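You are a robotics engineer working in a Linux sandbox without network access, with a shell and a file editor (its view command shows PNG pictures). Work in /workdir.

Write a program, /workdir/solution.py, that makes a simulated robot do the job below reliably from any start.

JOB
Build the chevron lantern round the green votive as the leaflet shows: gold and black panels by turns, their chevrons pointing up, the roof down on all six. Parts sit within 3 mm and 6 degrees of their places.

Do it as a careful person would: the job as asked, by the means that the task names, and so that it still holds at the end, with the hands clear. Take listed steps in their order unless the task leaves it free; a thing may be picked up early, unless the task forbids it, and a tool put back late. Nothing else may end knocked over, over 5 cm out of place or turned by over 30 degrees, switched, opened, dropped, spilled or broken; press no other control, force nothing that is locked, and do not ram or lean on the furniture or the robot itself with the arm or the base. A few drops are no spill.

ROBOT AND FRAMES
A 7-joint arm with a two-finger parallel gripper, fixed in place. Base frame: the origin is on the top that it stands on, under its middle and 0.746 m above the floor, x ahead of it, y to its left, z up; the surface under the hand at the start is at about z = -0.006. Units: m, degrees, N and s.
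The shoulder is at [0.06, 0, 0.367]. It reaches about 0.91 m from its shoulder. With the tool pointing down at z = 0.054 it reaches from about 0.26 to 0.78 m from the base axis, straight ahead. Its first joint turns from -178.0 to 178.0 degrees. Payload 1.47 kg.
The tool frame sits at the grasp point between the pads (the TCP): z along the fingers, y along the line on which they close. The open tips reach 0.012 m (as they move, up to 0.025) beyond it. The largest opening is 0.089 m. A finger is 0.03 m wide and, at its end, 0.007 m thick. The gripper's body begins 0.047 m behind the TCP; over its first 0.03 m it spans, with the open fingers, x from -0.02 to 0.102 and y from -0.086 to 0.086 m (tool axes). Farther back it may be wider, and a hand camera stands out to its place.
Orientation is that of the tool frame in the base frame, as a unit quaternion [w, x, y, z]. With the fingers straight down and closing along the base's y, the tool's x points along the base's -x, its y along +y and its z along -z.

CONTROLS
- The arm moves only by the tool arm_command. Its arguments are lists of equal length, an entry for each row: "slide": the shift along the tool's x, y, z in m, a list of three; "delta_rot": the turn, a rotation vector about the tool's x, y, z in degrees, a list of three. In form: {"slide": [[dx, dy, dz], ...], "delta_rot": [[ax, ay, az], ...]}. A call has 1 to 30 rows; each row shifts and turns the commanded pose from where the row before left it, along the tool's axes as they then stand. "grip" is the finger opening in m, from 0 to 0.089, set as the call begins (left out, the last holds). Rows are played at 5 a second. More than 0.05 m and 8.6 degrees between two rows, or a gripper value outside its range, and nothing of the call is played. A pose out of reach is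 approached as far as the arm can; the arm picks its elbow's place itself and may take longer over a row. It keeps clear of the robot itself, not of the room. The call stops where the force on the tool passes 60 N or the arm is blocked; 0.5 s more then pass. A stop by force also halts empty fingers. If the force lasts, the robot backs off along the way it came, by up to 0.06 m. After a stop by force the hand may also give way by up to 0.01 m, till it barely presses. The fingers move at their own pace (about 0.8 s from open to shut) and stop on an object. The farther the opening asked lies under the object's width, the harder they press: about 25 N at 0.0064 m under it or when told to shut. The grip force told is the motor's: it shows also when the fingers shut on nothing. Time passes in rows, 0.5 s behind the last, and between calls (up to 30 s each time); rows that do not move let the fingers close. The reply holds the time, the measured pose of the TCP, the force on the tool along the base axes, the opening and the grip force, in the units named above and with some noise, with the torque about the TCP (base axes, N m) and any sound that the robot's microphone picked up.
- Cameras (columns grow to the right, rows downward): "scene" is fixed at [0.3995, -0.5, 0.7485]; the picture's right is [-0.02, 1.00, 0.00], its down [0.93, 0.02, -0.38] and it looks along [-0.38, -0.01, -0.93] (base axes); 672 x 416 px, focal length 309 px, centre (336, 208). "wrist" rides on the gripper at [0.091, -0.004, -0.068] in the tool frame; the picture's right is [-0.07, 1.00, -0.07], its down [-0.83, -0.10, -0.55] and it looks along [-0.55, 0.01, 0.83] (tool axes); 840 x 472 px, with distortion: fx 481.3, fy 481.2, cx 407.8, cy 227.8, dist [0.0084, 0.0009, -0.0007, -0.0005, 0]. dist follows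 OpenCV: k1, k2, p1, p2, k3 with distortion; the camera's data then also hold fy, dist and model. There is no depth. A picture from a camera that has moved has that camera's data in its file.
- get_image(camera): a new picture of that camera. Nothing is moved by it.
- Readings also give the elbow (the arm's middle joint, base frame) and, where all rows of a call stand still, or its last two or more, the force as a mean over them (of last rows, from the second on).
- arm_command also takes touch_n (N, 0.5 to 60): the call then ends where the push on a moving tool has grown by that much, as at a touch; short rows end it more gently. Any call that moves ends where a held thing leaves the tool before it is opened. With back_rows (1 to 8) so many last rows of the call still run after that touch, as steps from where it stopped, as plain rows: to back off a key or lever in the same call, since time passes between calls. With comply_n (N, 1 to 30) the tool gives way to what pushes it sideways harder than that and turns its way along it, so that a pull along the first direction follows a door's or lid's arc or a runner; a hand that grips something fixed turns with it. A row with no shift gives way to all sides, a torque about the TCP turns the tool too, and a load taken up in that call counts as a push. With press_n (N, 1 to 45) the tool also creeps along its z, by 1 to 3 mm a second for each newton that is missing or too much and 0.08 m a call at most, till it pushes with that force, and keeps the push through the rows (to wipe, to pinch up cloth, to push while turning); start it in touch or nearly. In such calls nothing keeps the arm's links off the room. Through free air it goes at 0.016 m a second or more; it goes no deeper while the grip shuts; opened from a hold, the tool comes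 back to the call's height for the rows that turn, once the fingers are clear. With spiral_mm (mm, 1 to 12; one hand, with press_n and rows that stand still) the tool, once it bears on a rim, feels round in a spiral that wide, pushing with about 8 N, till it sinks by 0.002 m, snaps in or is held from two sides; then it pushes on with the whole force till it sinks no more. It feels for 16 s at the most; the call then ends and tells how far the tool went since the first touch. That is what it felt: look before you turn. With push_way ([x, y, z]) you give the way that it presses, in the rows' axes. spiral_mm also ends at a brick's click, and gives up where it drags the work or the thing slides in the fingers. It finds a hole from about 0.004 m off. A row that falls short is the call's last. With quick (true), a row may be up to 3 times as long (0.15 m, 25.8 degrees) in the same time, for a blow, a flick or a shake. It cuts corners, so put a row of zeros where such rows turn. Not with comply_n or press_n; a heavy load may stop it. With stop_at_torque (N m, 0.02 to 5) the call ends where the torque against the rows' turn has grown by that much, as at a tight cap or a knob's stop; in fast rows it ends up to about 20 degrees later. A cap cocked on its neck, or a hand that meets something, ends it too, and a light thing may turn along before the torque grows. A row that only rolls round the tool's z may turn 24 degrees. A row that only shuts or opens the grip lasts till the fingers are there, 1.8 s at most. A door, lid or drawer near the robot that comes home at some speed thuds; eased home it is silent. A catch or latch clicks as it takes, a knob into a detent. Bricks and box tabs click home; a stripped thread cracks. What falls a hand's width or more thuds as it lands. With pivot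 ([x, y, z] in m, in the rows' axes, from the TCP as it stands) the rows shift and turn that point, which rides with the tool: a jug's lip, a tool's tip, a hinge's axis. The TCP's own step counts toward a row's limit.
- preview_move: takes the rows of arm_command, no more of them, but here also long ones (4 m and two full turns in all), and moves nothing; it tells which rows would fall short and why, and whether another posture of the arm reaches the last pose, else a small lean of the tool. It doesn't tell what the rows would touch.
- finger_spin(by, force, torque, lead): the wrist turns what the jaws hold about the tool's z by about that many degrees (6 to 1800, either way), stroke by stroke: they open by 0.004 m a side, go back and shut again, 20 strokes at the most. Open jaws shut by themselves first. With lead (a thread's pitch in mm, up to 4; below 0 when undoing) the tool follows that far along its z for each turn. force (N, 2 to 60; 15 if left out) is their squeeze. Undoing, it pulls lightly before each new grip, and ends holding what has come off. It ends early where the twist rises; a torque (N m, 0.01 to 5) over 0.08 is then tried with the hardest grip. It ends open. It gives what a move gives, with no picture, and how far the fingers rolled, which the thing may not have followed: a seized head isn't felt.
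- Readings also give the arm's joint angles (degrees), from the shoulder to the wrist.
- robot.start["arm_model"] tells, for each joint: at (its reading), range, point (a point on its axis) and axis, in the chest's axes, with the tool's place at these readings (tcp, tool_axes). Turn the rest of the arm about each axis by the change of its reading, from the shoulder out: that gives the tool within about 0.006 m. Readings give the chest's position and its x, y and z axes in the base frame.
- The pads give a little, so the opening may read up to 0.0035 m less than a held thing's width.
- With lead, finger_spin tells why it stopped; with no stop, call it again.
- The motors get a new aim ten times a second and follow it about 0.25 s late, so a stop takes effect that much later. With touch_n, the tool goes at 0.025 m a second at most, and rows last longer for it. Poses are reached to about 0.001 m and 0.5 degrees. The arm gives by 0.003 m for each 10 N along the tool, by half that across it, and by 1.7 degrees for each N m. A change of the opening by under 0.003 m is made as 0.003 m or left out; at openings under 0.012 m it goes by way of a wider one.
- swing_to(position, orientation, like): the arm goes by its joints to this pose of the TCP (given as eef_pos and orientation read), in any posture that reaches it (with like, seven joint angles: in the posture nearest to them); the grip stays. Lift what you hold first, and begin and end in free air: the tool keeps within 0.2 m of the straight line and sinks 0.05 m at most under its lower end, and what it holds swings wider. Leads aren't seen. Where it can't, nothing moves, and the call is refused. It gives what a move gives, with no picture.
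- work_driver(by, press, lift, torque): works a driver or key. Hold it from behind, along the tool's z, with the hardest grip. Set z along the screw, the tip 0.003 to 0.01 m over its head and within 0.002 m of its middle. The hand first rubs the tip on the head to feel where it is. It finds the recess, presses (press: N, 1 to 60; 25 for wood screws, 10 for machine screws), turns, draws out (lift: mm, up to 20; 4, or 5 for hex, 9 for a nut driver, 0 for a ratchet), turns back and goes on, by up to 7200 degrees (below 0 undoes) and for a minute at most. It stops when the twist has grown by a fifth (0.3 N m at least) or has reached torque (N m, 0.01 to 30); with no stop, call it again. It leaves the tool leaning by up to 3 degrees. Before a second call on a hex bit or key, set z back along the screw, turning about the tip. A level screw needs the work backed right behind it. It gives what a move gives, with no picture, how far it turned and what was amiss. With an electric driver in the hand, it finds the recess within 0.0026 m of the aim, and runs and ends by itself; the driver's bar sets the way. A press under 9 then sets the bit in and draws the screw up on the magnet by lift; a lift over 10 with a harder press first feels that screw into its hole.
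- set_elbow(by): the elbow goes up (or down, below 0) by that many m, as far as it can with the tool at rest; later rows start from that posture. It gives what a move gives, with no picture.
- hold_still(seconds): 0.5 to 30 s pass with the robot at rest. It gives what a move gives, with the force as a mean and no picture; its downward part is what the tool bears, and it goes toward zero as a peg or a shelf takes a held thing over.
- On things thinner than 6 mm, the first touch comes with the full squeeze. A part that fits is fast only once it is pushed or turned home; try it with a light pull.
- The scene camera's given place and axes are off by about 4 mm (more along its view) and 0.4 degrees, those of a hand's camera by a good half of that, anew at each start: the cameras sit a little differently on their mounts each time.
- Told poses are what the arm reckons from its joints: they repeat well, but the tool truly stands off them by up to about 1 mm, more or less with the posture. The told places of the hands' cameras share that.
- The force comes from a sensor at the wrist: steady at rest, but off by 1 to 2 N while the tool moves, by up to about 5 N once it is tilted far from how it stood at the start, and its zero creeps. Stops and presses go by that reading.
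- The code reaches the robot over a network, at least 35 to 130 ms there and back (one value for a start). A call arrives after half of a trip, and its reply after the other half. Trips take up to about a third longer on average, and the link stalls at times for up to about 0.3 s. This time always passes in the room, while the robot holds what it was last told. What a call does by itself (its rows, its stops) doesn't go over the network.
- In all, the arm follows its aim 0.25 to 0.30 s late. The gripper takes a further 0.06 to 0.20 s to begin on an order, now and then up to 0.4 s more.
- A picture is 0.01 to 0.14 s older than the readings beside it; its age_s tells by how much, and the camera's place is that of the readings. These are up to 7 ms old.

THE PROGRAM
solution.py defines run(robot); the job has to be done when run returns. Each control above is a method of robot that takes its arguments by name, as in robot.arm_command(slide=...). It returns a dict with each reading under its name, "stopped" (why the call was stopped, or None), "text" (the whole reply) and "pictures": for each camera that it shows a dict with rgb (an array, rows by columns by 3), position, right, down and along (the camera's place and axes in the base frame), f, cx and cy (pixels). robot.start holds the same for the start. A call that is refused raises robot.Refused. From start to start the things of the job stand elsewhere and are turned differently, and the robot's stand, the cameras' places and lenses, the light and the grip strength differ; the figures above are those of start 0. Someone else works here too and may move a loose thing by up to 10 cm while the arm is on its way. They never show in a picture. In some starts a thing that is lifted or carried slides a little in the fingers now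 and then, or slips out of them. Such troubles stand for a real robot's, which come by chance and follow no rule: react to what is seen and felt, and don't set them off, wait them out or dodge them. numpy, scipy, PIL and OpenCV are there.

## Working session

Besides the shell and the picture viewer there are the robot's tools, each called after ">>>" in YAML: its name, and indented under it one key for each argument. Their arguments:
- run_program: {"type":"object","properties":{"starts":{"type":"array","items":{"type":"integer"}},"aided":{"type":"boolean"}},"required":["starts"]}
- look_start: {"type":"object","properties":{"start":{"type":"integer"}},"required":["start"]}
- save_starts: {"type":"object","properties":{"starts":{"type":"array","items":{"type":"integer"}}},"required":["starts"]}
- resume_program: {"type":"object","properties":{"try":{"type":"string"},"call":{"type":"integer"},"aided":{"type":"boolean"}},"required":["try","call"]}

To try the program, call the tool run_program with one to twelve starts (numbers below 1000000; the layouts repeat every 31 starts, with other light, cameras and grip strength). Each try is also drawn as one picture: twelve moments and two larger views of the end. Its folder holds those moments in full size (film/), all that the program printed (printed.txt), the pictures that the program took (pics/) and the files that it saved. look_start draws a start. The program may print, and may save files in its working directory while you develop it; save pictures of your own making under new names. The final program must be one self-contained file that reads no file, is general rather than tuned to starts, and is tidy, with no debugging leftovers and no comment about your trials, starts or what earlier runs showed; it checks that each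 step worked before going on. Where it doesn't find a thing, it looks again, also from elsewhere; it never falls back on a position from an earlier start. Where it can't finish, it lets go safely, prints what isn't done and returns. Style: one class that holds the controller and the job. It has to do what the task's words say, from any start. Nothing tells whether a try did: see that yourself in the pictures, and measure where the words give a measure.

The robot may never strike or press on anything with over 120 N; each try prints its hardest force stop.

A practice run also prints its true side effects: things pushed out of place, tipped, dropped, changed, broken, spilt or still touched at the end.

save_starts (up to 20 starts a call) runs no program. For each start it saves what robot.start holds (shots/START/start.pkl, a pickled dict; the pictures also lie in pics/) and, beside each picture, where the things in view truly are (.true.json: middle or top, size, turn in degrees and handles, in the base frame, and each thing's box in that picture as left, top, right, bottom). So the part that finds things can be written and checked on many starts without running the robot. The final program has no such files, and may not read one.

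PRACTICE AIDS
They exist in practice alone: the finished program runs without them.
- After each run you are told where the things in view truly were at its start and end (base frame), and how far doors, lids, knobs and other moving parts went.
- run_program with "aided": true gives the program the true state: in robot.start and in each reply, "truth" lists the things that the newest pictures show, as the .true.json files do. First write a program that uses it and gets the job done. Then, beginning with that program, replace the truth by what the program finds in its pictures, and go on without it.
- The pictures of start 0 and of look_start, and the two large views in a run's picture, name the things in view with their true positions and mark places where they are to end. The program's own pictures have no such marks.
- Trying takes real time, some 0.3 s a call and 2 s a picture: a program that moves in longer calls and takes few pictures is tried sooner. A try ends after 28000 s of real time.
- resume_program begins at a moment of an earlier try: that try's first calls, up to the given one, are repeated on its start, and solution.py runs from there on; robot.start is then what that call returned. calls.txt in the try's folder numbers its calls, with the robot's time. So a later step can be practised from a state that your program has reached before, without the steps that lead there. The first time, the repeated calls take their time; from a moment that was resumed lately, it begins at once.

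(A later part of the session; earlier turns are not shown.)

View /workdir/runs/016_start1/film.png

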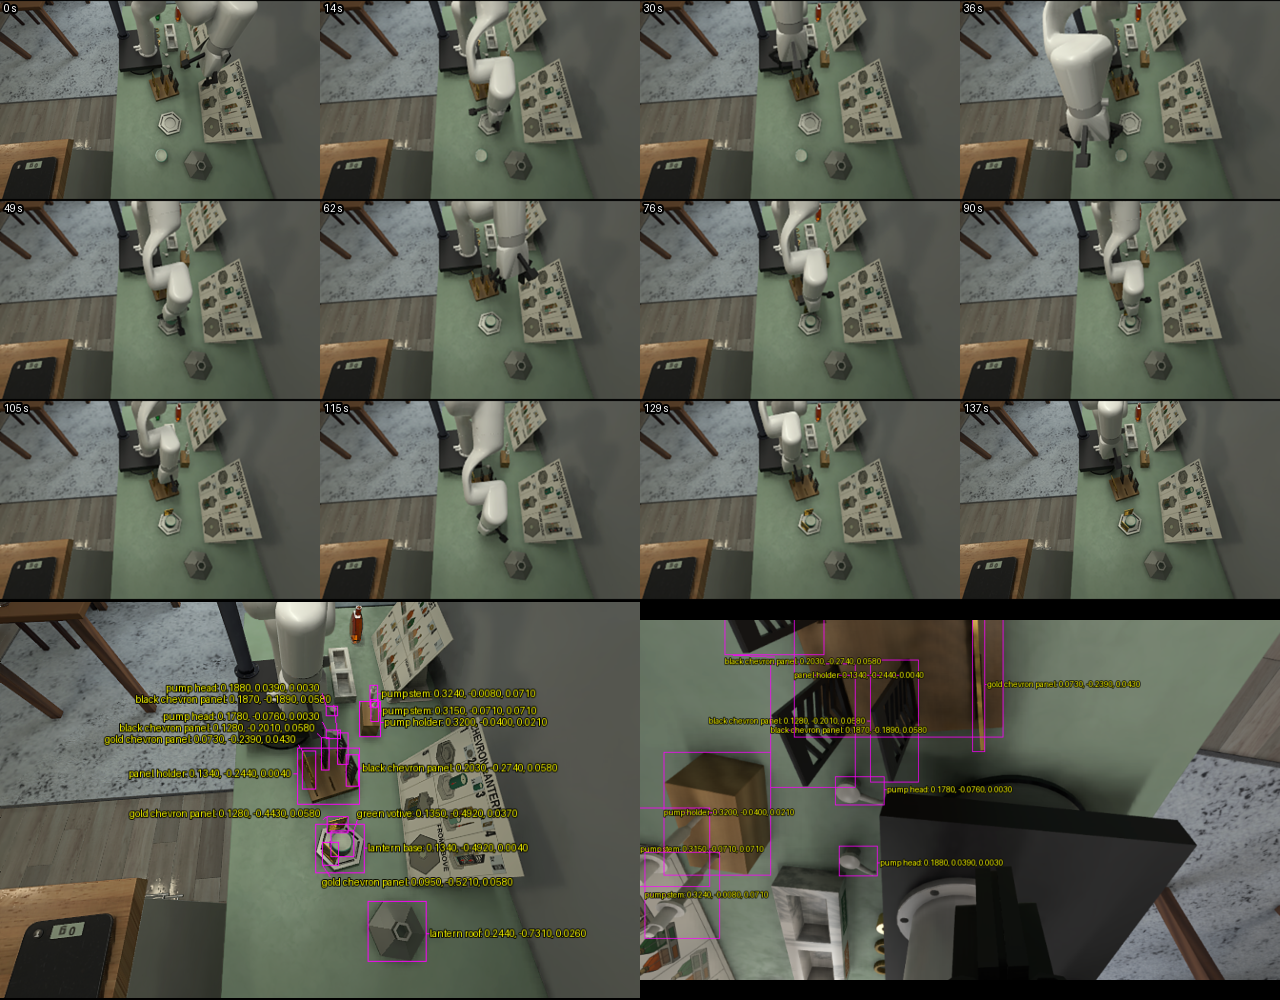

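```bash
cd /workdir && ls && wc -l src/* && cat src/a_geo.py src/b_model.py
```

```text
dev
mk.sh
mont.py
pics
runs
shots
solution.py
src
start0
tmp
  102 src/a_geo.py
   84 src/b_model.py
  169 src/c_vis.py
  109 src/d_find.py
  563 src/f_ctl.py
 1027 total
"""Builds the chevron lantern: votive, three gold panels, three black panels, roof.

Parts are proposed by colour and then located by fitting wire models to the edges in the
hand camera's pictures. Poses are 4 x 4 matrices in the base frame; lengths are in m.
"""
from itertools import product
from types import SimpleNamespace

import cv2
import numpy as np
from scipy.optimize import least_squares
from scipy.spatial import ConvexHull
from scipy.spatial.transform import Rotation

# Dimensions of the kit at size 1; its actual size is measured.
BASE_FOOT, BASE_TOP, BASE_H = 0.062, 0.058, 0.021
SLOT_AT, SLOT_LENGTH, SLOT_MOUTH, SLOT_FLOOR = 0.047, 0.0491, 0.0062, 0.006
SEAT_R, SEAT_FLOOR = 0.0306, 0.009
PANEL_W, PANEL_T, PANEL_H = 0.048, 0.0028, 0.110
HOLDER_W, HOLDER_H, HOLDER_FLOOR = 0.1498, 0.0216, 0.006
HOLDER_SLOTS = list(product((-0.04, 0.04), (-0.055, 0.0, 0.055)))
VOTIVE_R, VOTIVE_BORE, VOTIVE_H = 0.0278, 0.0251, 0.0634
ROOF_RIM, ROOF_EAVE, ROOF_NECK, ROOF_H = 0.060, 0.014, 0.040, 0.062
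CHIMNEY, FLUE, GROOVE_DEPTH = 0.018, 0.013, 0.011

UP = np.array([0.0, 0.0, 1.0])


# ---------------------------------------------------------------- geometry

def unit(v):
    return v / (np.linalg.norm(v, axis=-1, keepdims=True) + 1e-12)


def wrap(angle, period=360.0):
    return (angle + period / 2) % period - period / 2


def heading(v):
    return np.degrees(np.arctan2(v[1], v[0]))


def shift(x=0.0, y=0.0, z=0.0):
    pose = np.eye(4)
    pose[:3, 3] = x, y, z
    return pose


def turn(x=0.0, y=0.0, z=0.0):
    """Pose of a rotation vector in degrees."""
    pose = np.eye(4)
    pose[:3, :3] = cv2.Rodrigues(np.radians([x, y, z]))[0]
    return pose


def nudge(step):
    return shift(*step[:3]) @ turn(*step[3:6])


def about(point, rotation):
    return shift(*point) @ rotation @ shift(*-np.asarray(point))


def difference(a, b):
    """The step (shift, rotation vector) in a's axes that leads from pose a to pose b."""
    d = np.linalg.inv(a) @ b
    return np.r_[d[:3, 3], Rotation.from_matrix(d[:3, :3]).as_rotvec(degrees=True)]


def apply(pose, points):
    return np.asarray(points) @ pose[:3, :3].T + pose[:3, 3]


def tilt_of(pose):
    return np.degrees(np.arccos(np.clip(pose[2, 2], -1, 1)))


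def ring(radius, z, n=24):
    a = np.arange(n) * 2 * np.pi / n
    return np.c_[radius * np.cos(a), radius * np.sin(a), np.full(n, z)]


def hexagon(apothem, z):
    return ring(apothem / np.cos(np.pi / 6), z, 6)


def rectangle(length, width, z):
    return np.array([[-1, -1, 0], [1, -1, 0], [1, 1, 0], [-1, 1, 0]]) * [length / 2, width / 2, 0] + z * UP


def loop(points):
    return list(zip(points, np.roll(points, -1, axis=0)))


def prism(lower, upper):
    return loop(lower) + loop(upper) + list(zip(lower, upper))


def slot_pose(i):
    return turn(z=60.0 * i) @ shift(y=SLOT_AT)


# ---------------------------------------------------------------- wire models

def wire_model(edge_groups, solids, period=360.0, enough=0.5, probes=()):
    """edge_groups: (weight, edges); solids: convex point sets; probes: (colour, points)."""
    return SimpleNamespace(
        edges=np.array([e for _, edges in edge_groups for e in edges]),
        weights=np.array([w for w, edges in edge_groups for _ in edges]),
        corners=np.vstack(solids), solids=[np.unique(ConvexHull(s).equations.round(7), axis=0) for s in solids],
        period=period, enough=enough, probes=probes)


def base_model():
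    foot, top = hexagon(BASE_FOOT, 0), hexagon(BASE_TOP, BASE_H)
    slots = [loop(apply(slot_pose(i), rectangle(SLOT_LENGTH, SLOT_MOUTH, BASE_H))) for i in range(6)]
    return wire_model(
        [(1.0, loop(top)), (1.0, [e for s in slots for e in s[1::2]]),
         (0.3, [e for s in slots for e in s[::2]]), (0.3, loop(ring(SEAT_R, BASE_H)))],
        [np.r_[foot, top]], 60.0, 0.7,
        [("metal", np.r_[ring(0.015, BASE_H, 6), ring(0.038, BASE_H, 14)]), ("table", ring(0.092, 0.005))])


def roof_model():
    rim, eave = hexagon(ROOF_RIM, 0), hexagon(ROOF_RIM, ROOF_EAVE)
    neck, top = hexagon(CHIMNEY, ROOF_NECK), hexagon(CHIMNEY, ROOF_H)
    return wire_model(
        [(1.0, loop(eave) + loop(top) + loop(hexagon(FLUE, ROOF_H))),
         (0.7, loop(neck) + list(zip(eave, neck))), (0.2, loop(rim) + list(zip(neck, top)))],
        [np.r_[rim, eave, neck], np.r_[neck, top]], 60.0, 0.66,
        [("metal", np.r_[ring(0.025, 0.038, 8), ring(0.045, 0.024, 14)]), ("table", ring(0.092, 0.01))])


def votive_model():
    foot, top = ring(VOTIVE_R, 0, 36), ring(VOTIVE_R, VOTIVE_H, 36)
    return wire_model(
        [(1.0, loop(top)), (0.5, loop(ring(VOTIVE_BORE, VOTIVE_H, 36))), (0.5, loop(foot))],
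        [np.r_[foot, top]], 0.0, 0.5,
        [("wax", ring(0.01, VOTIVE_H - 0.002, 6)), ("glass", np.r_[ring(0.022, 0.008, 10), ring(0.026, 0.03, 10)]),
         ("table", ring(0.07, 0.03))])


def holder_model():
    foot, top = rectangle(HOLDER_W, HOLDER_W, 0), rectangle(HOLDER_W, HOLDER_W, HOLDER_H)
    return wire_model(
        [(1.0, loop(top)), (0.3, loop(foot) + list(zip(foot, top)))], [np.r_[foot, top]], 90.0, 0.6,
        [("wood", np.r_[ring(0.025, HOLDER_H, 8), ring(0.05, HOLDER_H, 16), ring(0.066, HOLDER_H)]),
         ("table", ring(0.125, 0.005))])


def panel_model():
    foot, top = rectangle(PANEL_W, PANEL_T, 0), rectangle(PANEL_W, PANEL_T, PANEL_H)
    return wire_model([(1.0, prism(foot, top))], [np.r_[foot, top]], 180.0)


def finger_model(gap):
    """The space that the two fingers hide, with a margin."""
    tip = rectangle(0.033, 0.012, tip_reach(gap) + 0.003) + [0, gap / 2 + 0.0045, 0]
    root = rectangle(0.042, 0.044, -0.047) + [0, gap / 2 + 0.0205, 0]
    return wire_model([], [np.r_[tip, root] * [1, side, 1] for side in (1, -1)])


def hand_model():
    """The gripper's knuckles, its camera and the wrist."""
    boxes = [((-0.025, 0.025), (-0.086, 0.086), (-0.047, -0.13)), ((0, 0.102), (-0.05, 0.05), (-0.047, -0.12)),
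             ((0, 0.125), (-0.05, 0.05), (-0.077, -0.12)), ((-0.048, 0.048), (-0.048, 0.048), (-0.077, -0.28))]
    return wire_model([], [np.array(list(product(*box))) for box in boxes])


def tip_reach(gap):
    """How far the finger tips stand beyond the TCP; they swing on links."""
    return np.sqrt(0.055 ** 2 - (gap / 2 - 0.0093) ** 2) - 0.0302


def body(model, pose, size=1.0):
    return SimpleNamespace(model=model, pose=pose, size=size, support=0.0, seen=0.0)


def corners(thing):
    return apply(thing.pose, thing.model.corners * thing.size)


BASE, ROOF, VOTIVE, HOLDER = base_model(), roof_model(), votive_model(), holder_model()
PANEL, HAND = panel_model(), hand_model()
```

```bash
cd /workdir && cat src/c_vis.py src/d_find.py
```

```text
# ---------------------------------------------------------------- vision

def make_view(picture, mount=np.eye(4)):
    """A picture with its camera; mount corrects the camera's told pose."""
    told = shift(*picture["position"])
    told[:3, :3] = Rotation.from_matrix(np.c_[picture["right"], picture["down"], picture["along"]]).as_matrix()
    return SimpleNamespace(
        rgb=cv2.GaussianBlur(np.asarray(picture["rgb"], np.float32), (0, 0), 0.6), told=told, pose=told @ mount,
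        focal=np.array([picture["f"], picture.get("fy", picture["f"])]),
        centre=np.array([picture["cx"], picture["cy"]]) - 0.5, dist=picture.get("dist", np.zeros(5)), hiding=[])


def project(view, points, pose=None):
    pose = view.pose if pose is None else pose
    c = (points - pose[:3, 3]) @ pose[:3, :3]
    depth = np.maximum(c[..., 2], 1e-4)
    x, y = c[..., 0] / depth, c[..., 1] / depth
    k1, k2, p1, p2, k3 = view.dist
    x, y = np.clip(x, -3, 3), np.clip(y, -3, 3)
    r = np.minimum(x * x + y * y, 2.0)
    gain = 1 + r * (k1 + r * (k2 + r * k3))
    return np.stack([x * gain + 2 * p1 * x * y + p2 * (r + 2 * x * x),
                     y * gain + 2 * p2 * x * y + p1 * (r + 2 * y * y)], -1) * view.focal + view.centre


def in_frame(view, pixels, margin=2):
    return np.all((pixels >= margin) & (pixels < np.array(view.rgb.shape[1::-1]) - 1 - margin), axis=-1)


def sample(image, pixels):
    """Bilinear values of an image at pixel positions of any array shape."""
    flat = pixels.reshape(-1, 2).astype(np.float32)
    grid = np.pad(flat, ((0, 1024 - len(flat) % 1024), (0, 0))).reshape(-1, 1024, 2)
    values = cv2.remap(image, grid, None, cv2.INTER_LINEAR, borderMode=cv2.BORDER_REPLICATE)
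    return values.reshape(-1, *image.shape[2:])[:len(flat)].reshape(*pixels.shape[:-1], *image.shape[2:])


def unhidden(view, points, bodies):
    """Which points the camera sees past the given (body, margin) pairs."""
    clear = np.ones(len(points), bool)
    for thing, margin in bodies:
        inverse = np.linalg.inv(thing.pose)
        ends, eye = apply(inverse, points) / thing.size, apply(inverse, view.pose[:3, 3]) / thing.size
        for planes in thing.model.solids:
            outside = planes[:, :3] @ eye + planes[:, 3] - margin
            rate = (ends - eye) @ planes[:, :3].T + 1e-12
            cross = -outside / rate
            enters = np.where(rate < 0, cross, 0).max(axis=1)
            leaves = np.where(rate > 0, cross, 1).min(axis=1)
            clear &= np.maximum(enters, 0) >= np.minimum(leaves, 1)
    return clear


def edge_samples(view, thing, others=(), spacing=4.0):
    """Visible points on a body's edges: model points, directions, weights, and the share in view."""
    edges, weights = thing.model.edges, thing.model.weights
    if thing.model is VOTIVE:
        eye = apply(np.linalg.inv(thing.pose), view.pose[:3, 3]) / thing.size
        half = np.degrees(np.arccos(min(1.0, VOTIVE_R / np.hypot(*eye[:2]))))
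        flanks = [apply(turn(z=heading(eye) + a), [[VOTIVE_R, 0, 0], [VOTIVE_R, 0, VOTIVE_H]]) for a in (half, -half)]
        edges, weights = np.r_[edges, flanks], np.r_[weights, 1.0, 1.0]
    ends = project(view, apply(thing.pose, edges * thing.size))
    counts = np.clip(np.linalg.norm(ends[:, 1] - ends[:, 0], axis=1) / spacing, 1, 60).astype(int)
    index = np.repeat(np.arange(len(edges)), counts)
    along = np.concatenate([(np.arange(n) + 1) / (n + 1) for n in counts])
    ways = edges[index, 1] - edges[index, 0]
    points = edges[index, 0] + along[:, None] * ways
    world = apply(thing.pose, points * thing.size)
    facing = unhidden(view, world, [(thing, -0.0001)])
    keep = facing & in_frame(view, project(view, world), 4)
    keep &= unhidden(view, world, [(o, 0.001) for o in [*others, *view.hiding]])
    return points[keep], unit(ways[keep]), weights[index][keep], keep.sum() / max(facing.sum(), 1)


def image_edges(view, pose, points, ways):
    """Pixel positions and unit normals of edge points given in the axes of a pose."""
    pixels = project(view, apply(pose, points))
    tangent = unit(project(view, apply(pose, points + 1e-4 * ways)) - pixels)
    return pixels, tangent[..., ::-1] * [1, -1]


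def nearest_edges(view, pixels, normals, reach):
    """Offset along each normal to the likeliest picture edge within reach (px), and its weight."""
    steps = np.arange(-np.ceil(reach) - 1.5, np.ceil(reach) + 1.6, 0.5)
    line = pixels[:, None] + steps[:, None] * normals[:, None]
    tangent = (normals[:, ::-1] * [1, -1])[:, None]
    profile = np.mean([sample(view.rgb, line + t * tangent) for t in (-1.5, -0.5, 0.5, 1.5)], axis=0)
    change, level = profile[:, 2:] - profile[:, :-2], profile[:, 1:-1] + 12
    tint = change - level * (change.sum(2) / level.sum(2))[..., None]
    strength = np.sqrt(change.mean(2) ** 2 + 6 * (tint ** 2).mean(2)) / np.sqrt(level.mean((1, 2)))[:, None]
    left, mid, right = strength[:, :-2], strength[:, 1:-1], strength[:, 2:]
    merit = np.sqrt(mid) * ((mid >= left) & (mid > right)) * np.exp(-(steps[2:-2] / reach) ** 2)
    rows, best = np.arange(len(pixels)), merit.argmax(axis=1)
    a, b, c = left[rows, best], mid[rows, best], right[rows, best]
    offset = steps[2:-2][best] + np.clip(0.25 * (c - a) / (2 * b - a - c + 1e-6), -0.25, 0.25)
    return offset, np.clip((b - 0.2) / 0.4, 0, 1) * (merit[rows, best] > 0)


def fit(views, thing, spread, others=(), reaches=(6, 4, 2.5, 2), mount_spread=np.zeros(6)):
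    """Fits a body to picture edges.

    spread holds the prior deviations of its shift, turn (in its own axes) and size; zero fixes
    a value. With mount_spread the camera's pose on the hand is fitted too. The returned body
    carries support (share of its visible edges that were found), seen and mount.
    """
    scale = np.r_[spread, mount_spread]
    free = np.flatnonzero(scale)

    def unpack(x):
        full = np.zeros(13)
        full[free] = x * scale[free]
        return body(thing.model, thing.pose @ nudge(full), thing.size + full[6]), nudge(full[7:])

    def misses(x):
        now, mount = unpack(x)
        return np.concatenate([
            ((project(v, apply(now.pose, p * now.size), v.pose @ mount) - target) * n).sum(1)
            for v, p, n, target in matches])

    x = np.zeros(len(free))
    for reach in reaches:
        now, mount = unpack(x)
        matches, weights, found, seen = [], [], [], []
        for view in views:
            moved = SimpleNamespace(**{**vars(view), "pose": view.pose @ mount})
            points, ways, weight, share = edge_samples(moved, now, others)
            pixels, normals = image_edges(moved, now.pose, points * now.size, ways)
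            offset, clarity = nearest_edges(view, pixels, normals, reach)
            matches.append((view, points, normals, pixels + offset[:, None] * normals))
            weights.extend(weight)
            found.extend(clarity)
            seen.append(share)
        weights, found = np.array(weights), np.array(found)
        miss = misses(x)
        for _ in range(3 if len(free) else 0):
            slope = np.array([misses(x + 1e-3 * e) - miss for e in np.eye(len(x))]) / 1e-3
            trust = weights * found / (1 + (miss / (0.3 * reach)) ** 2) ** 2
            x = x - np.linalg.solve(slope * trust @ slope.T + np.eye(len(x)), slope @ (trust * miss) + x)
            miss = misses(x)
    now, mount = unpack(x)
    now.mount, now.seen = mount, np.mean(seen)
    tolerance = max(1.0, 0.0005 * views[0].focal[0] / np.linalg.norm(corners(now).mean(axis=0) - views[0].pose[:3, 3]))
    now.support = (weights * found * (np.abs(miss) < tolerance)).sum() / max(weights.sum(), 5.0)
    now.rms = np.sqrt(np.average(np.minimum(miss**2,1),weights=weights*found+1e-9)) if len(miss) else 0  #DBG
    return now


def best_fit(views, thing, poses, spread, others=(), reaches=(6, 4, 2.5, 2)):
    """The best of the fits that begin at the given poses."""
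    fits = (fit(views, body(thing.model, pose, thing.size), spread, others, reaches) for pose in poses)
    return max(fits, key=lambda fitted: fitted.support)


def reconcile(views, sightings):
    """The one body, with the camera's mount, that explains what each view saw by itself."""
    first = sightings[0]

    def unpack(x):
        return body(first.model, first.pose @ shift(*x[:3]), first.size + x[3]), shift(*x[4:])

    def misses(x):
        thing, mount = unpack(x)
        outline = (corners(thing) - thing.pose[:3, 3]) / thing.size
        return np.ravel([project(view, corners(thing), view.pose @ mount) - project(view, s.pose[:3, 3] + outline * s.size)
                         for view, s in zip(views, sightings)]).tolist() + list(x[4:] / 0.003)

    return unpack(least_squares(misses, np.zeros(7), x_scale=0.01).x)


def tones(rgb):
    """Log ratios green/red and green/blue, and log brightness."""
    c = np.log(rgb + 4)
    return np.stack([c[..., 1] - c[..., 0], c[..., 1] - c[..., 2], c[..., 1]], -1)


# Ranges of the tones, relative to the green table's, and the share of probes that should lie in them.
COLOURS = {
    "table": ((-0.06, -0.08, -1.0), (0.06, 0.08, 0.7), 1.0),
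    "metal": ((-0.28, -0.25, -1.5), (-0.06, 0.05, 2.0), 1.0),
    "wood": ((-0.65, -0.03, -1.6), (-0.23, 1.2, 1.0), 0.7),
    "wax": ((-0.28, -0.25, 0.05), (0.15, 0.12, 2.0), 0.8),
    "glass": ((0.13, -0.25, -2.0), (3.0, 0.45, 0.8), 0.5),
}


def colour_match(view, model, places, size):
    """How well the colours round each place on the table suit the model, from 0 to 1."""
    image = tones(view.rgb)
    seen = {}
    for name, points in model.probes:
        pixels = project(view, places[:, None] + points * size)
        seen[name] = sample(image, pixels), in_frame(view, pixels, 0)
    around = seen["table"][0]
    greener = np.argsort(around[..., 0], axis=1)[:, 12:20, None]
    table = np.median(np.take_along_axis(around, greener, axis=1), axis=1, keepdims=True)
    score = np.clip((table[:, 0, 0] + 0.04) / 0.06, 0, 1) * np.clip(table[:, 0, :2].sum(1) / 0.08, 0, 1)
    for name, (values, framed) in seen.items():
        low, high, share = COLOURS[name]
        inside = np.clip(0.5 + np.minimum(values - table - low, high - (values - table)) / 0.04, 0, 1).prod(2)
        score *= np.minimum(np.where(framed, inside, 0.4 * share).mean(1) / share, 1)
    return score


def propose(view, model, table_z, size, count):
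    """The places within the arm's reach whose colours suit the model best, with their scores."""
    step = 0.006 if model is VOTIVE else 0.01
    axis = np.arange(-1.02, 1.02, step)
    places = np.stack([*np.meshgrid(axis, axis), np.full((len(axis),) * 2, table_z)], -1).reshape(-1, 3)
    radius = np.hypot(places[:, 0], places[:, 1])
    places = places[(radius > 0.17) & (radius < 1.02) & in_frame(view, project(view, places + 0.03 * UP))]
    if not len(places):
        return []
    scores = np.concatenate([colour_match(view, model, places[i:i + 8000], size) for i in range(0, len(places), 8000)])
    best = []
    while len(best) < count and scores.max() > 0.15:
        distance = np.linalg.norm(places - places[scores.argmax()], axis=1)
        plateau = (distance < 0.035) & (scores > 0.9 * scores.max())
        best.append((places[plateau].mean(axis=0), scores.max()))
        scores[distance < 0.06] = 0
    return best


def edge_field(view):
    """Per pixel, the edge direction as a doubled angle, its length saturating with contrast."""
    image = np.sqrt(view.rgb + 4)
    image = 2.5 * image - 1.5 * image.mean(axis=2, keepdims=True)
    gx, gy = (cv2.Sobel(image, cv2.CV_32F, i, 1 - i, scale=1 / 8) for i in (1, 0))
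    field = np.stack([(gx * gx - gy * gy).mean(2), 2 * (gx * gy).mean(2)], -1)
    return cv2.GaussianBlur(field / (np.linalg.norm(field, axis=2, keepdims=True) + 0.03), (0, 0), 0.7)


def align(view, model, place, sizes, others=(), span=0.024):
    """The position, yaw and size near a place at which the model's edges best match the picture's."""
    field = edge_field(view)
    step = np.clip(1.5 * np.linalg.norm(place - view.pose[:3, 3]) / view.focal[0], 0.0012, 0.004)
    axis = np.arange(-span, span + 1e-6, step)
    offsets = np.stack(np.meshgrid(axis, axis), -1).reshape(-1, 2)
    best, best_score = body(model, shift(*place), sizes[0]), -np.inf
    for size, yaw in product(sizes, np.arange(0, model.period or 1, 4.0)):
        trial = body(model, shift(*place) @ turn(z=yaw), size)
        points, ways, weights, _ = edge_samples(view, trial, others, spacing=0.012 / step)
        if len(points) < 10:
            continue
        pixels, normals = image_edges(view, trial.pose, points * size, ways)
        world = apply(trial.pose, points * size)
        slopes = np.stack([project(view, world + 1e-3 * e) - pixels for e in np.eye(3)[:2]]) / 1e-3
        wanted = np.c_[normals[:, 0] ** 2 - normals[:, 1] ** 2, 2 * normals.prod(1)] * weights[:, None]
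        scores = np.einsum("opc,pc->o", sample(field, pixels + np.tensordot(offsets, slopes, 1)), wanted) / weights.sum()
        if scores.max() > best_score:
            best, best_score = body(model, shift(*offsets[scores.argmax()]) @ trial.pose, size), scores.max()
    return best


def detect(view, model, table_z, size=None, others=(), count=3):
    """Candidates for a part that stands on the table, the best first."""
    sizes = [size] if size else [0.93, 0.98, 1.03, 1.08]
    found = []
    for place, colour in propose(view, model, table_z, np.mean(sizes), count):
        spread = [0.005, 0.005, 0.001, 0, 0, 4 if model.period else 0, 0.003 if size else 0.03]
        thing = fit([view], align(view, model, place, sizes, others), spread, others, (4, 3, 2))
        thing.score = colour * thing.support * min(1.0, 1.5 * thing.seen)
        found.append(thing)
    return sorted(found, key=lambda t: -t.score)


def yellowness(view, panel, others):
    """How much yellower than neutral the plain band along a panel's top looks (log red/blue)."""
    band = [(x, y, PANEL_H - z) for x in np.linspace(-0.021, 0.021, 12)
            for y, z in [(0, 0), *product((-PANEL_T / 2, PANEL_T / 2), (0.003, 0.006, 0.009))]]
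    points = apply(panel.pose, np.array(band) * panel.size)
    pixels = project(view, points)
    keep = in_frame(view, pixels) & unhidden(view, points, [(panel, -0.0001), *((o, 0.001) for o in [*others, *view.hiding])])
    if not keep.any():
        return 0.0
    values = tones(sample(view.rgb, pixels[keep]))
    return float(np.median(values[:, 1] - values[:, 0]))
```

```bash
cd /workdir && sed -n 1,420p src/f_ctl.py
```

```text
# ---------------------------------------------------------------- controller and job

MODELS = {"base": BASE, "votive": VOTIVE, "holder": HOLDER, "roof": ROOF}
ROW_GRAIN = np.array([1e-4] * 3 + [0.1] * 3)  # resolution of a row of arm_command
FELL_SHORT = "out of reach, approached as far as the arm can"
EASY_JOINTS = np.array([[-170, -90, -40, 37, -120, -85, -170], [170, 110, 40, 176, 120, 170, 170]])
LOOKOUT_Z = 0.34  # above the leaflets
CLEAR_H = 0.165  # above the tallest part of the kit, with room for a load that slides
BASE_REACH = 0.64  # from the shoulder; up to here the arm serves all of the base's slots


def hand_pose(position, facing, lean=0.0):
    """Fingers down with the camera looking toward facing; lean tips the fingers the other way."""
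    return shift(*position) @ turn(z=facing) @ turn(y=180.0 + lean)


class LanternBuilder:
    def __init__(self, robot):
        self.robot = robot
        start = robot.start
        model, chest = start["arm_model"], shift(*start["chest position"])
        chest[:3, :3] = np.transpose(start["chest axes"])
        self.joint_points = apply(chest, model["point"])
        self.joint_axes = unit(model["axis"] @ chest[:3, :3].T)
        self.joint_zero = np.array(model["at"])
        self.tool_zero = chest @ shift(*model["tcp"])
        self.tool_zero[:3, :3] = Rotation.from_matrix(chest[:3, :3] @ np.transpose(model["tool_axes"])).as_matrix()
        self.shoulder = self.joint_points[0] * [1, 1, 0]
        self.read(start)
        self.tool[:3, :3] = self.tool_zero[:3, :3]
        self.aim, self.adrift = self.tool.copy(), False  # the commanded pose; whether it is only estimated
        self.camera_on_tool = np.linalg.inv(self.tool) @ make_view(start["pictures"]["wrist"]).told
        self.mount = np.eye(4)
        self.table_z, self.size = -0.005, None
        self.parts = {}  # name: body
        self.racked = {}  # holder slot: (colour, pose on the holder)
        self.standing = {}  # base slot: (colour, pose on the base)
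        self.seated = False
        self.load = None  # the held body, in the tool's axes

    # -- reach

    def forward(self, joints):
        """Tool pose, joint points and joint axes at the given joint angles."""
        pose, points, axes = np.eye(4), [], []
        for point, axis, angle in zip(self.joint_points, self.joint_axes, joints - self.joint_zero):
            points.append(apply(pose, point))
            axes.append(pose[:3, :3] @ axis)
            pose = pose @ about(point, turn(*axis * angle))
        return pose @ self.tool_zero, np.array(points), np.array(axes)

    def bearing(self, pose):
        return heading(pose[:3, 3] - self.shoulder)

    def radius(self, pose):
        return np.linalg.norm((pose[:3, 3] - self.shoulder)[:2])

    def polar(self, radius, bearing, z):
        return apply(turn(z=bearing), [radius, 0, z]) + self.shoulder

    def twist(self, pose):
        """The hand's turn from the middle of the wrist's range, where the camera faces the robot."""
        return wrap(heading(pose[:3, 1]) + 90 - self.bearing(pose))

    def posture(self, pose):
        """The elbow-up joint angles for a tool pose, or None where it is out of easy reach."""
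        joints = np.array([self.bearing(pose), 15, 0, 105, 0, 55, -self.twist(pose)])
        ease = np.array([1, 1, 0.2, 1, 0.4, 1, 1])
        for _ in range(40):
            now, points, axes = self.forward(joints)
            miss = (difference(now, pose).reshape(2, 3) @ now[:3, :3].T * [[1], [np.radians(0.3)]]).ravel()
            if np.linalg.norm(miss) < 5e-4:
                return joints
            slope = np.r_[np.cross(axes, now[:3, 3] - points).T, 0.3 * axes.T] * ease
            step = ease * np.degrees(slope.T @ np.linalg.solve(slope @ slope.T + 1e-5 * np.eye(6), miss))
            joints = np.clip(joints + step * min(1.0, 20 / np.abs(step).max()), *EASY_JOINTS)
        return None

    def reaches(self, *poses):
        return all(self.posture(pose) is not None for pose in poses)

    def has_room(self, pose, *without):
        """Whether the hand at a pose keeps clear of the known bodies."""
        points = apply(np.linalg.inv(pose), np.vstack([corners(thing) for thing in self.scenery(*without)]))
        return all((points @ planes[:, :3].T + planes[:, 3]).max(axis=1).min() > 0.005 for planes in HAND.solids)

    def keel(self, pose):
        """The middle of the lowest part of the hand and its load."""
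        points = np.r_[rectangle(0.03, 0.03, 0.025), corners(self.load)] if self.load else rectangle(0.03, 0.03, 0.025)
        points = apply(pose, points)
        return np.r_[points[:, :2].mean(axis=0), points[:, 2].min()]

    def eased(self, pose):
        """The pose, tipped away from or toward the robot as little as brings it into reach."""
        axis = apply(turn(z=self.bearing(pose)), [0, np.sign(0.45 - self.radius(pose)), 0])
        tipped = (about(self.keel(pose), turn(*axis * angle)) @ pose for angle in range(0, 40, 3))
        return next((p for p in tipped if self.reaches(p)), pose)

    # -- motion

    def read(self, reply):
        """Takes in a reply's readings; tells why the call ended early, if it did."""
        self.tool = shift(*reply["eef_pos"])
        self.tool[:3, :3] = Rotation.from_quat(np.roll(reply["orientation"], -1)).as_matrix()
        self.joints, self.gap = np.array(reply["joint angles"]), reply["finger_gap"]
        self.reply, self.force = reply, np.array(reply["force"])  #DBG
        if 'sound' in reply: log('! sound t%.0f' % reply['time'], reply.get('sound'))  #DBG
        return reply["stopped"] or reply.get(FELL_SHORT)

    def swing(self, pose, joints):
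        """Goes to a pose by the joints, which also makes the commanded pose exactly known."""
        quaternion = np.roll(Rotation.from_matrix(pose[:3, :3]).as_quat(), 1)
        try:
            reply = self.robot.swing_to(position=pose[:3, 3].tolist(), orientation=quaternion.tolist(), like=joints.tolist())
        except self.robot.Refused:
            return False
        self.adrift = bool(self.read(reply))
        self.aim = self.tool if self.adrift else pose
        return not self.adrift

    def play(self, poses, speed, spin, rest, **options):
        """Moves in straight lines through the poses; tells why it stopped short, if it did."""
        path, stopped = [self.aim], None
        for pose in poses:
            begin, step = path[-1], difference(path[-1], pose)
            count = int(max(np.linalg.norm(step[:3]) / speed, np.linalg.norm(step[3:]) / spin) * 5) + 1
            path += [begin @ nudge(step * (i + 1) / count) for i in range(count)]
        path = path[1:] + [path[-1]] * rest
        while path and not stopped:
            rows, passed = [], []
            for pose in path[:30]:
                row = np.round(difference(self.aim, pose) / ROW_GRAIN) * ROW_GRAIN
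                rows.append(row.round(4).tolist())
                passed += [self.aim @ nudge(row * t) for t in np.linspace(0, 1, 21)]
                self.aim = passed[-1]
            del path[:30]
            stopped = self.read(self.robot.arm_command(
                slide=[r[:3] for r in rows], delta_rot=[r[3:] for r in rows], **options))
            if stopped:
                self.aim = min(passed, key=lambda p: np.linalg.norm((p - self.tool) * [0.05, 0.05, 0.05, 1]))
                self.adrift = True
        if self.load and self.gap < 0.6 * self.load.gap:
            log('! lost', self.reply['time'], self.tool[:3, 3], stopped)  #DBG
            self.load = None
            raise RuntimeError("a part slipped out of the fingers")
        return stopped

    def move(self, *poses, speed=0.2, spin=40.0, rest=2, **options):
        stopped = self.play(poses, speed, spin, rest, **options)
        if stopped:
            raise RuntimeError(f"the arm stopped: {stopped}")

    def feel(self, *poses, speed=0.006, force=3.0):
        """Moves slowly till something is touched; tells whether it was."""
        return bool(self.play(poses, speed, 5.0, 1, touch_n=force))

    def rise(self, height):
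        self.move(self.eased(shift(z=height) @ self.aim), speed=0.08)
        if self.adrift:
            self.swing(self.aim, self.joints)

    def travel(self, pose, **options):
        """Up, round the shoulder and down to a pose; straight there if it is close by."""
        step = difference(self.aim, pose)
        if np.linalg.norm((pose - self.aim)[:2, 3]) < 0.008 and np.linalg.norm(step[3:]) < 8:
            return self.move(pose, **options)
        ends = [self.eased(shift(z=max(0.0, self.table_z + CLEAR_H - self.keel(p)[2])) @ p) for p in (self.aim, pose)]
        begin, end = (np.array([self.radius(p), self.bearing(p), p[2, 3], self.bearing(p) + self.twist(p)]) for p in ends)
        roll = end[3] - begin[3]
        tip = difference(ends[0], turn(z=-roll) @ ends[1])[3:]
        way = []
        for t in np.linspace(0, 1, int(max(abs(roll) / 40, abs(end[1] - begin[1]) / 20)) + 2):
            between = turn(z=roll * t) @ ends[0] @ turn(*tip * t)
            between[:3, 3] = self.polar(*(begin + (end - begin) * t)[:3])
            way.append(self.eased(between))
        self.move(*way, pose, **options)

    def clasp(self, thing, width):
        """Shuts the fingers on a body, and checks that they hold something of its width."""
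        self.move(grip=0.0)
        log('clasp gap %.4f want %.4f' % (self.gap, width), self.force, mm(difference(self.aim, self.tool)), self.joints)  #DBG
        if not 0.9 * width - 0.001 < self.gap < 1.2 * width + 0.001:
            raise RuntimeError("the fingers missed a part")
        self.load = body(thing.model, np.linalg.inv(self.tool) @ thing.pose, self.size)
        self.load.gap, self.load.source = self.gap, self.aim

    def release(self):
        self.load = None
        self.move(grip=min(self.gap + 0.012, 0.089))
        self.rise(0.07)

    def carrying(self, pose):
        """The hand's pose that puts the load at a pose."""
        return pose @ np.linalg.inv(self.load.pose)

    # -- seeing

    def look(self):
        """A picture from the hand camera, whose pose also tells the tool's to more digits."""
        view = make_view(self.robot.get_image(camera="wrist")["pictures"]["wrist"], self.mount)
        self.tool = view.told @ np.linalg.inv(self.camera_on_tool)
        view.hiding = [body(finger_model(self.gap), self.tool)]
        log('  look t%.0f' % self.reply['time'], 'aim err', mm(difference(self.aim, self.tool)), self.joints)  #DBG
        if self.load:
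            if self.load.model is not PANEL:
                self.see_load(view)
            view.hiding.append(body(self.load.model, self.tool @ self.load.pose, self.size))
        return view

    def see_load(self, view):
        """Measures how the votive or the roof sits in the fingers, where it may have slid or turned."""
        pose, turns = self.tool @ self.load.pose, np.arange(0, self.load.model.period or 1, 6)
        guesses = [shift(z=-drop) @ pose @ turn(z=wrap(yaw, 60)) for drop in np.arange(0, 0.016, 0.005) for yaw in turns]
        spread = [0.002, 0.002, 0.003, 2, 2, 3, 0] if self.load.model is ROOF else [0.0003, 0.0003, 0.003, 0.3, 0.3, 0, 0]
        thing = best_fit([view], self.load, guesses, spread, reaches=(14, 9, 6, 4, 2.5))
        log('  load', show(thing), mm(difference(pose, thing.pose)))  #DBG
        if thing.support > 0.5:
            self.load.pose = np.linalg.inv(self.tool) @ thing.pose

    def panels(self, name):
        """The panels that stand in the holder or in the base, by slot."""
        slots = self.racked if name == "holder" else self.standing
        return {i: body(PANEL, self.parts[name].pose @ pose, self.size) for i, (_, pose) in slots.items()}

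    def scenery(self, *without):
        """Every known body but the named parts and the panels named as (part, slot)."""
        things = dict(self.parts)
        for name in ("holder", "base"):
            things.update({(name, i): panel for i, panel in self.panels(name).items()})
        return [thing for key, thing in things.items() if key not in without]

    def lookout(self, pose):
        """The hand's pose for a look at a place from high above and a little aside."""
        radius = np.clip(self.radius(pose) - 0.045, 0.33, 0.62)
        lean = np.clip(26 + np.degrees(np.arctan2(self.radius(pose) - radius - 0.045, 0.43)), 0, 42)
        bearing = self.bearing(pose) + np.degrees(np.copysign(0.08, self.bearing(self.aim) - self.bearing(pose)) / radius)
        return hand_pose(self.polar(radius, bearing, LOOKOUT_Z), bearing + 180, lean)

    def candidates(self, view, name):
        """What looks like the named part in a picture, apart from the other known parts."""
        found = detect(view, MODELS[name], self.table_z, self.size, count=4)
        log('  cand', name, [(t.pose[:2, 3].round(3).tolist(), round(float(t.score), 2), round(float(t.support), 2)) for t in found])  #DBG
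        taken = [part.pose[:2, 3] for key, part in self.parts.items() if key != name]
        return [t for t in found if t.score > 0.2 and (
            t.support > 0.8 or all(np.linalg.norm(t.pose[:2, 3] - p) > 0.05 for p in taken))]

    def overviews(self, name):
        """Pictures in which to search for a part: where it was, from the scene camera, and all round."""
        if name in self.parts:
            self.travel(self.lookout(self.parts[name].pose))
            yield self.look()
        else:
            yield make_view(self.robot.start["pictures"]["scene"])
        perch = self.lookout(self.parts["base"].pose) if "base" in self.parts else self.aim
        self.travel(perch)
        yield self.look()
        yield make_view(self.robot.get_image(camera="scene")["pictures"]["scene"])
        place = self.polar(min(self.radius(perch), 0.52), self.bearing(perch), LOOKOUT_Z)
        for twist in (140, 70, 0, -70, -140):
            self.travel(hand_pose(place, self.bearing(perch) + 180 + twist))
            yield self.look()

    def leads(self, name):
        """Places where a part may be: likely ones as they are seen, doubtful ones last."""
        doubtful = []
        for view in self.overviews(name):
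            found = self.candidates(view, name)
            yield from (t for t in found if t.score > 0.4)
            doubtful += found
        yield from sorted(doubtful, key=lambda t: -t.score)[:6]

    def search(self, name):
        """Finds a part on the table, confirming it with a look from above."""
        tried = []
        for lead in self.leads(name):
            if sum(np.linalg.norm(lead.pose[:3, 3] - p) < 0.04 for p in tried) > 1:
                continue
            tried.append(lead.pose[:3, 3])
            self.travel(self.lookout(lead.pose))
            view = self.look()
            for thing in self.candidates(view, name):
                if thing.score > 0.4 and thing.support > MODELS[name].enough:
                    log('found', name, show(thing))  #DBG
                    self.note(name, thing)
                    return view
        raise RuntimeError(f"the {name} was not found")

    def note(self, name, thing):
        self.parts[name] = thing
        if name == "base" and self.seated:
            self.parts["votive"] = body(VOTIVE, thing.pose @ shift(z=SEAT_FLOOR * self.size), self.size)

    def refit(self, view, name):
        """Refines the pose of a part on the table; False where it is not in its known place."""
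        known = body(MODELS[name], self.parts[name].pose, self.size)
        spread, others = np.array([0.004, 0.004, 0.0005, 0, 0, 3 if known.model.period else 0, 0]), self.scenery(name)
        near, far = fit([view], known, spread / 12, others), fit([view], known, spread, others, (14, 10, 6, 4, 2.5, 2))
        thing = near if near.support > far.support - 0.03 else far
        log('  refit', name, show(thing), 'moved', mm(difference(known.pose, thing.pose)))  #DBG
        if thing.support < known.model.enough or thing.seen < 0.06:
            return False
        self.note(name, thing)
        return True

    def hover(self, name, plan, **options):
        """Goes to the pose that plan() gives for a part, and sees that the part is still there."""
        for _ in range(4):
            self.travel(plan(), **options)
            view = self.look()
            if self.refit(view, name):
                return view
            log('! not there', name)  #DBG
            self.search(name)
        raise RuntimeError(f"the {name} cannot be located")

    def slots(self, name):
        """The poses of upright panels in the slots of the holder or the base, in that part's axes."""
        if name == "holder":
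            return [shift(*np.multiply([x, y, HOLDER_FLOOR], self.size)) for x, y in HOLDER_SLOTS]
        return [turn(z=60.0 * i) @ shift(0, SLOT_AT * self.size, SLOT_FLOOR * self.size) for i in range(6)]

    def see_panel(self, view, name, slot):
        """The best fit of a panel in a slot, where it may lean either way."""
        upright = body(PANEL, self.parts[name].pose @ self.slots(name)[slot], self.size)
        leaning = [upright.pose @ about(0.007 * UP, turn(x=lean)) for lean in np.linspace(-2.6, 2.6, 9)]
        panel = best_fit([view], upright, leaning, [0.001, 0.0003, 0.0004, 0.5, 0.1, 0.4, 0],
                         self.scenery((name, slot)), (5, 3, 2))
        log('   panel', name, slot, 'sup %.2f seen %.2f' % (panel.support, panel.seen), mm(difference(upright.pose, panel.pose)))  #DBG
        return panel

    # -- preparation

    def unfold(self):
        """Lifts the hand and brings the arm into its elbow-up posture."""
        bearing = self.bearing(self.aim)
        for radius in (0.42, 0.5, 0.36):
            pose = hand_pose(self.polar(radius, bearing, LOOKOUT_Z + 0.05), bearing + 180)
            self.play([shift(*(pose - self.aim)[:3, 3] * part) @ self.aim for part in (UP, 1)], 0.2, 40, 0)
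            if self.swing(pose, self.posture(pose)):
                return
        self.travel(pose)

    def calibrate(self):
        """Measures the kit's size, the table's height and the camera's mount from views of the base."""
        self.search("base")
        base, views = self.parts["base"], []
        bearing, radius = self.bearing(base.pose), min(self.radius(base.pose), 0.66)
        for height, twist, lean in ((0.26, 0, 15), (0.18, -100, 0), (0.18, 100, 0), (0.175, 0, 0)):
            self.travel(self.eased(hand_pose(self.polar(radius, bearing, self.table_z + height), bearing + 180 + twist, lean)))
            views.append(self.look())
        sizes, spread = base.size * np.array([0.96, 1, 1.04]), [0.005, 0.005, 0.005, 0, 0, 3, 0.04]
        base, mount = reconcile(views, [fit([v], align(v, BASE, base.pose[:3, 3], sizes), spread) for v in views])
        for view in views:
            view.pose = view.pose @ mount
        log('reconciled', show(base), mm(difference(np.eye(4), mount)))  #DBG
        base = fit(views, base, spread, (), (7, 5, 4, 2.5, 2, 2), [0.003] * 3 + [0.3] * 3)
        log('calib', show(base), mm(difference(np.eye(4), mount @ base.mount)))  #DBG
        if base.support < 0.8:
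            raise RuntimeError("the base cannot be measured")
        self.mount, self.size, self.table_z = mount @ base.mount, base.size, base.pose[2, 3]
        self.note("base", base)

    def survey_holder(self):
        """Sees which way the holder's slots run and which panel stands in which."""
        self.racked = {}
        view = self.search("holder")
        holder, layouts = self.parts["holder"], []
        for holder.pose in (holder.pose, holder.pose @ turn(z=90)):
            layouts.append((holder.pose, [self.see_panel(view, "holder", i) for i in range(6)]))
        holder.pose, panels = max(layouts, key=lambda layout: sum(p.support for p in layout[1]))
        yellow = [yellowness(view, p, [q for q in panels if q is not p]) for p in panels]
        log('yellow', np.round(yellow, 2))  #DBG
        for rank, i in enumerate(np.argsort(yellow)):
            self.racked[int(i)] = ("black" if rank < 3 else "gold", np.linalg.inv(holder.pose) @ panels[i].pose)

    # -- votive and roof

    def take(self, name, grasp, width, opening):
        """Picks up a part from the table, seeing to the last that it is where it was."""
        self.search(name)
        self.hover(name, lambda: shift(z=0.045) @ grasp(), grip=opening)
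        if self.feel(grasp(), speed=0.025) or not self.refit(self.look(), name):
            raise RuntimeError(f"the {name} is not between the fingers")
        self.clasp(self.parts[name], width)
        del self.parts[name]
        self.rise(0.02)

    def votive_grasp(self):
        pose = self.parts["votive"].pose
        for twist, lean in product((0, 35, -35, 70, -70), (0, 8, -8, 16, -16, 24, 32)):
            middle = pose[:3, 3] + (VOTIVE_H * self.size - 0.024) * UP
            hand = hand_pose(middle, self.bearing(pose) + 180 + twist, lean) @ shift(z=-0.008)
            if self.has_room(hand, "votive") and self.reaches(hand, shift(z=0.045) @ hand):
                return hand
        raise RuntimeError("the votive is out of reach")

    def draw_base_near(self):
        """Slides a base at the edge of the arm's reach a little closer, by the votive in its seat."""
        base, holder = self.parts["base"], self.parts["holder"]
        for distance in np.arange(min(self.radius(base.pose) - BASE_REACH, 0.035), 0.005, -0.005):
            pull = apply(turn(z=self.bearing(base.pose)), [-distance, 0, 0])
            centre = apply(np.linalg.inv(holder.pose), base.pose[:3, 3] + pull)[:2] / self.size
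            if np.linalg.norm(np.maximum(np.abs(centre) - HOLDER_W / 2, 0)) > 1.25 * BASE_FOOT:
                lifted = shift(z=0.002) @ self.aim
                self.move(lifted, shift(*pull + 0.002 * unit(pull)) @ lifted, shift(*pull) @ lifted, shift(*pull) @ self.aim, speed=0.015)
                base.pose = shift(*pull) @ base.pose
                log('pulled', distance, self.force)  #DBG
                return

    def place_votive(self):
        self.take("votive", self.votive_grasp, 2 * VOTIVE_R * self.size, 0.08)
        yaw = heading((self.aim @ self.load.pose)[:3, 0]) - self.bearing(self.aim)

        def hand(height):
            base = self.parts["base"].pose
            return self.carrying(shift(*base[:3, 3] + (SEAT_FLOOR * self.size + height) * UP) @ turn(z=self.bearing(base) + yaw))

        self.hover("base", lambda: hand(0.09))
        self.move(hand(0.03), speed=0.1, rest=0)
        touched = self.feel(hand(-0.006), speed=0.01, force=5)
```

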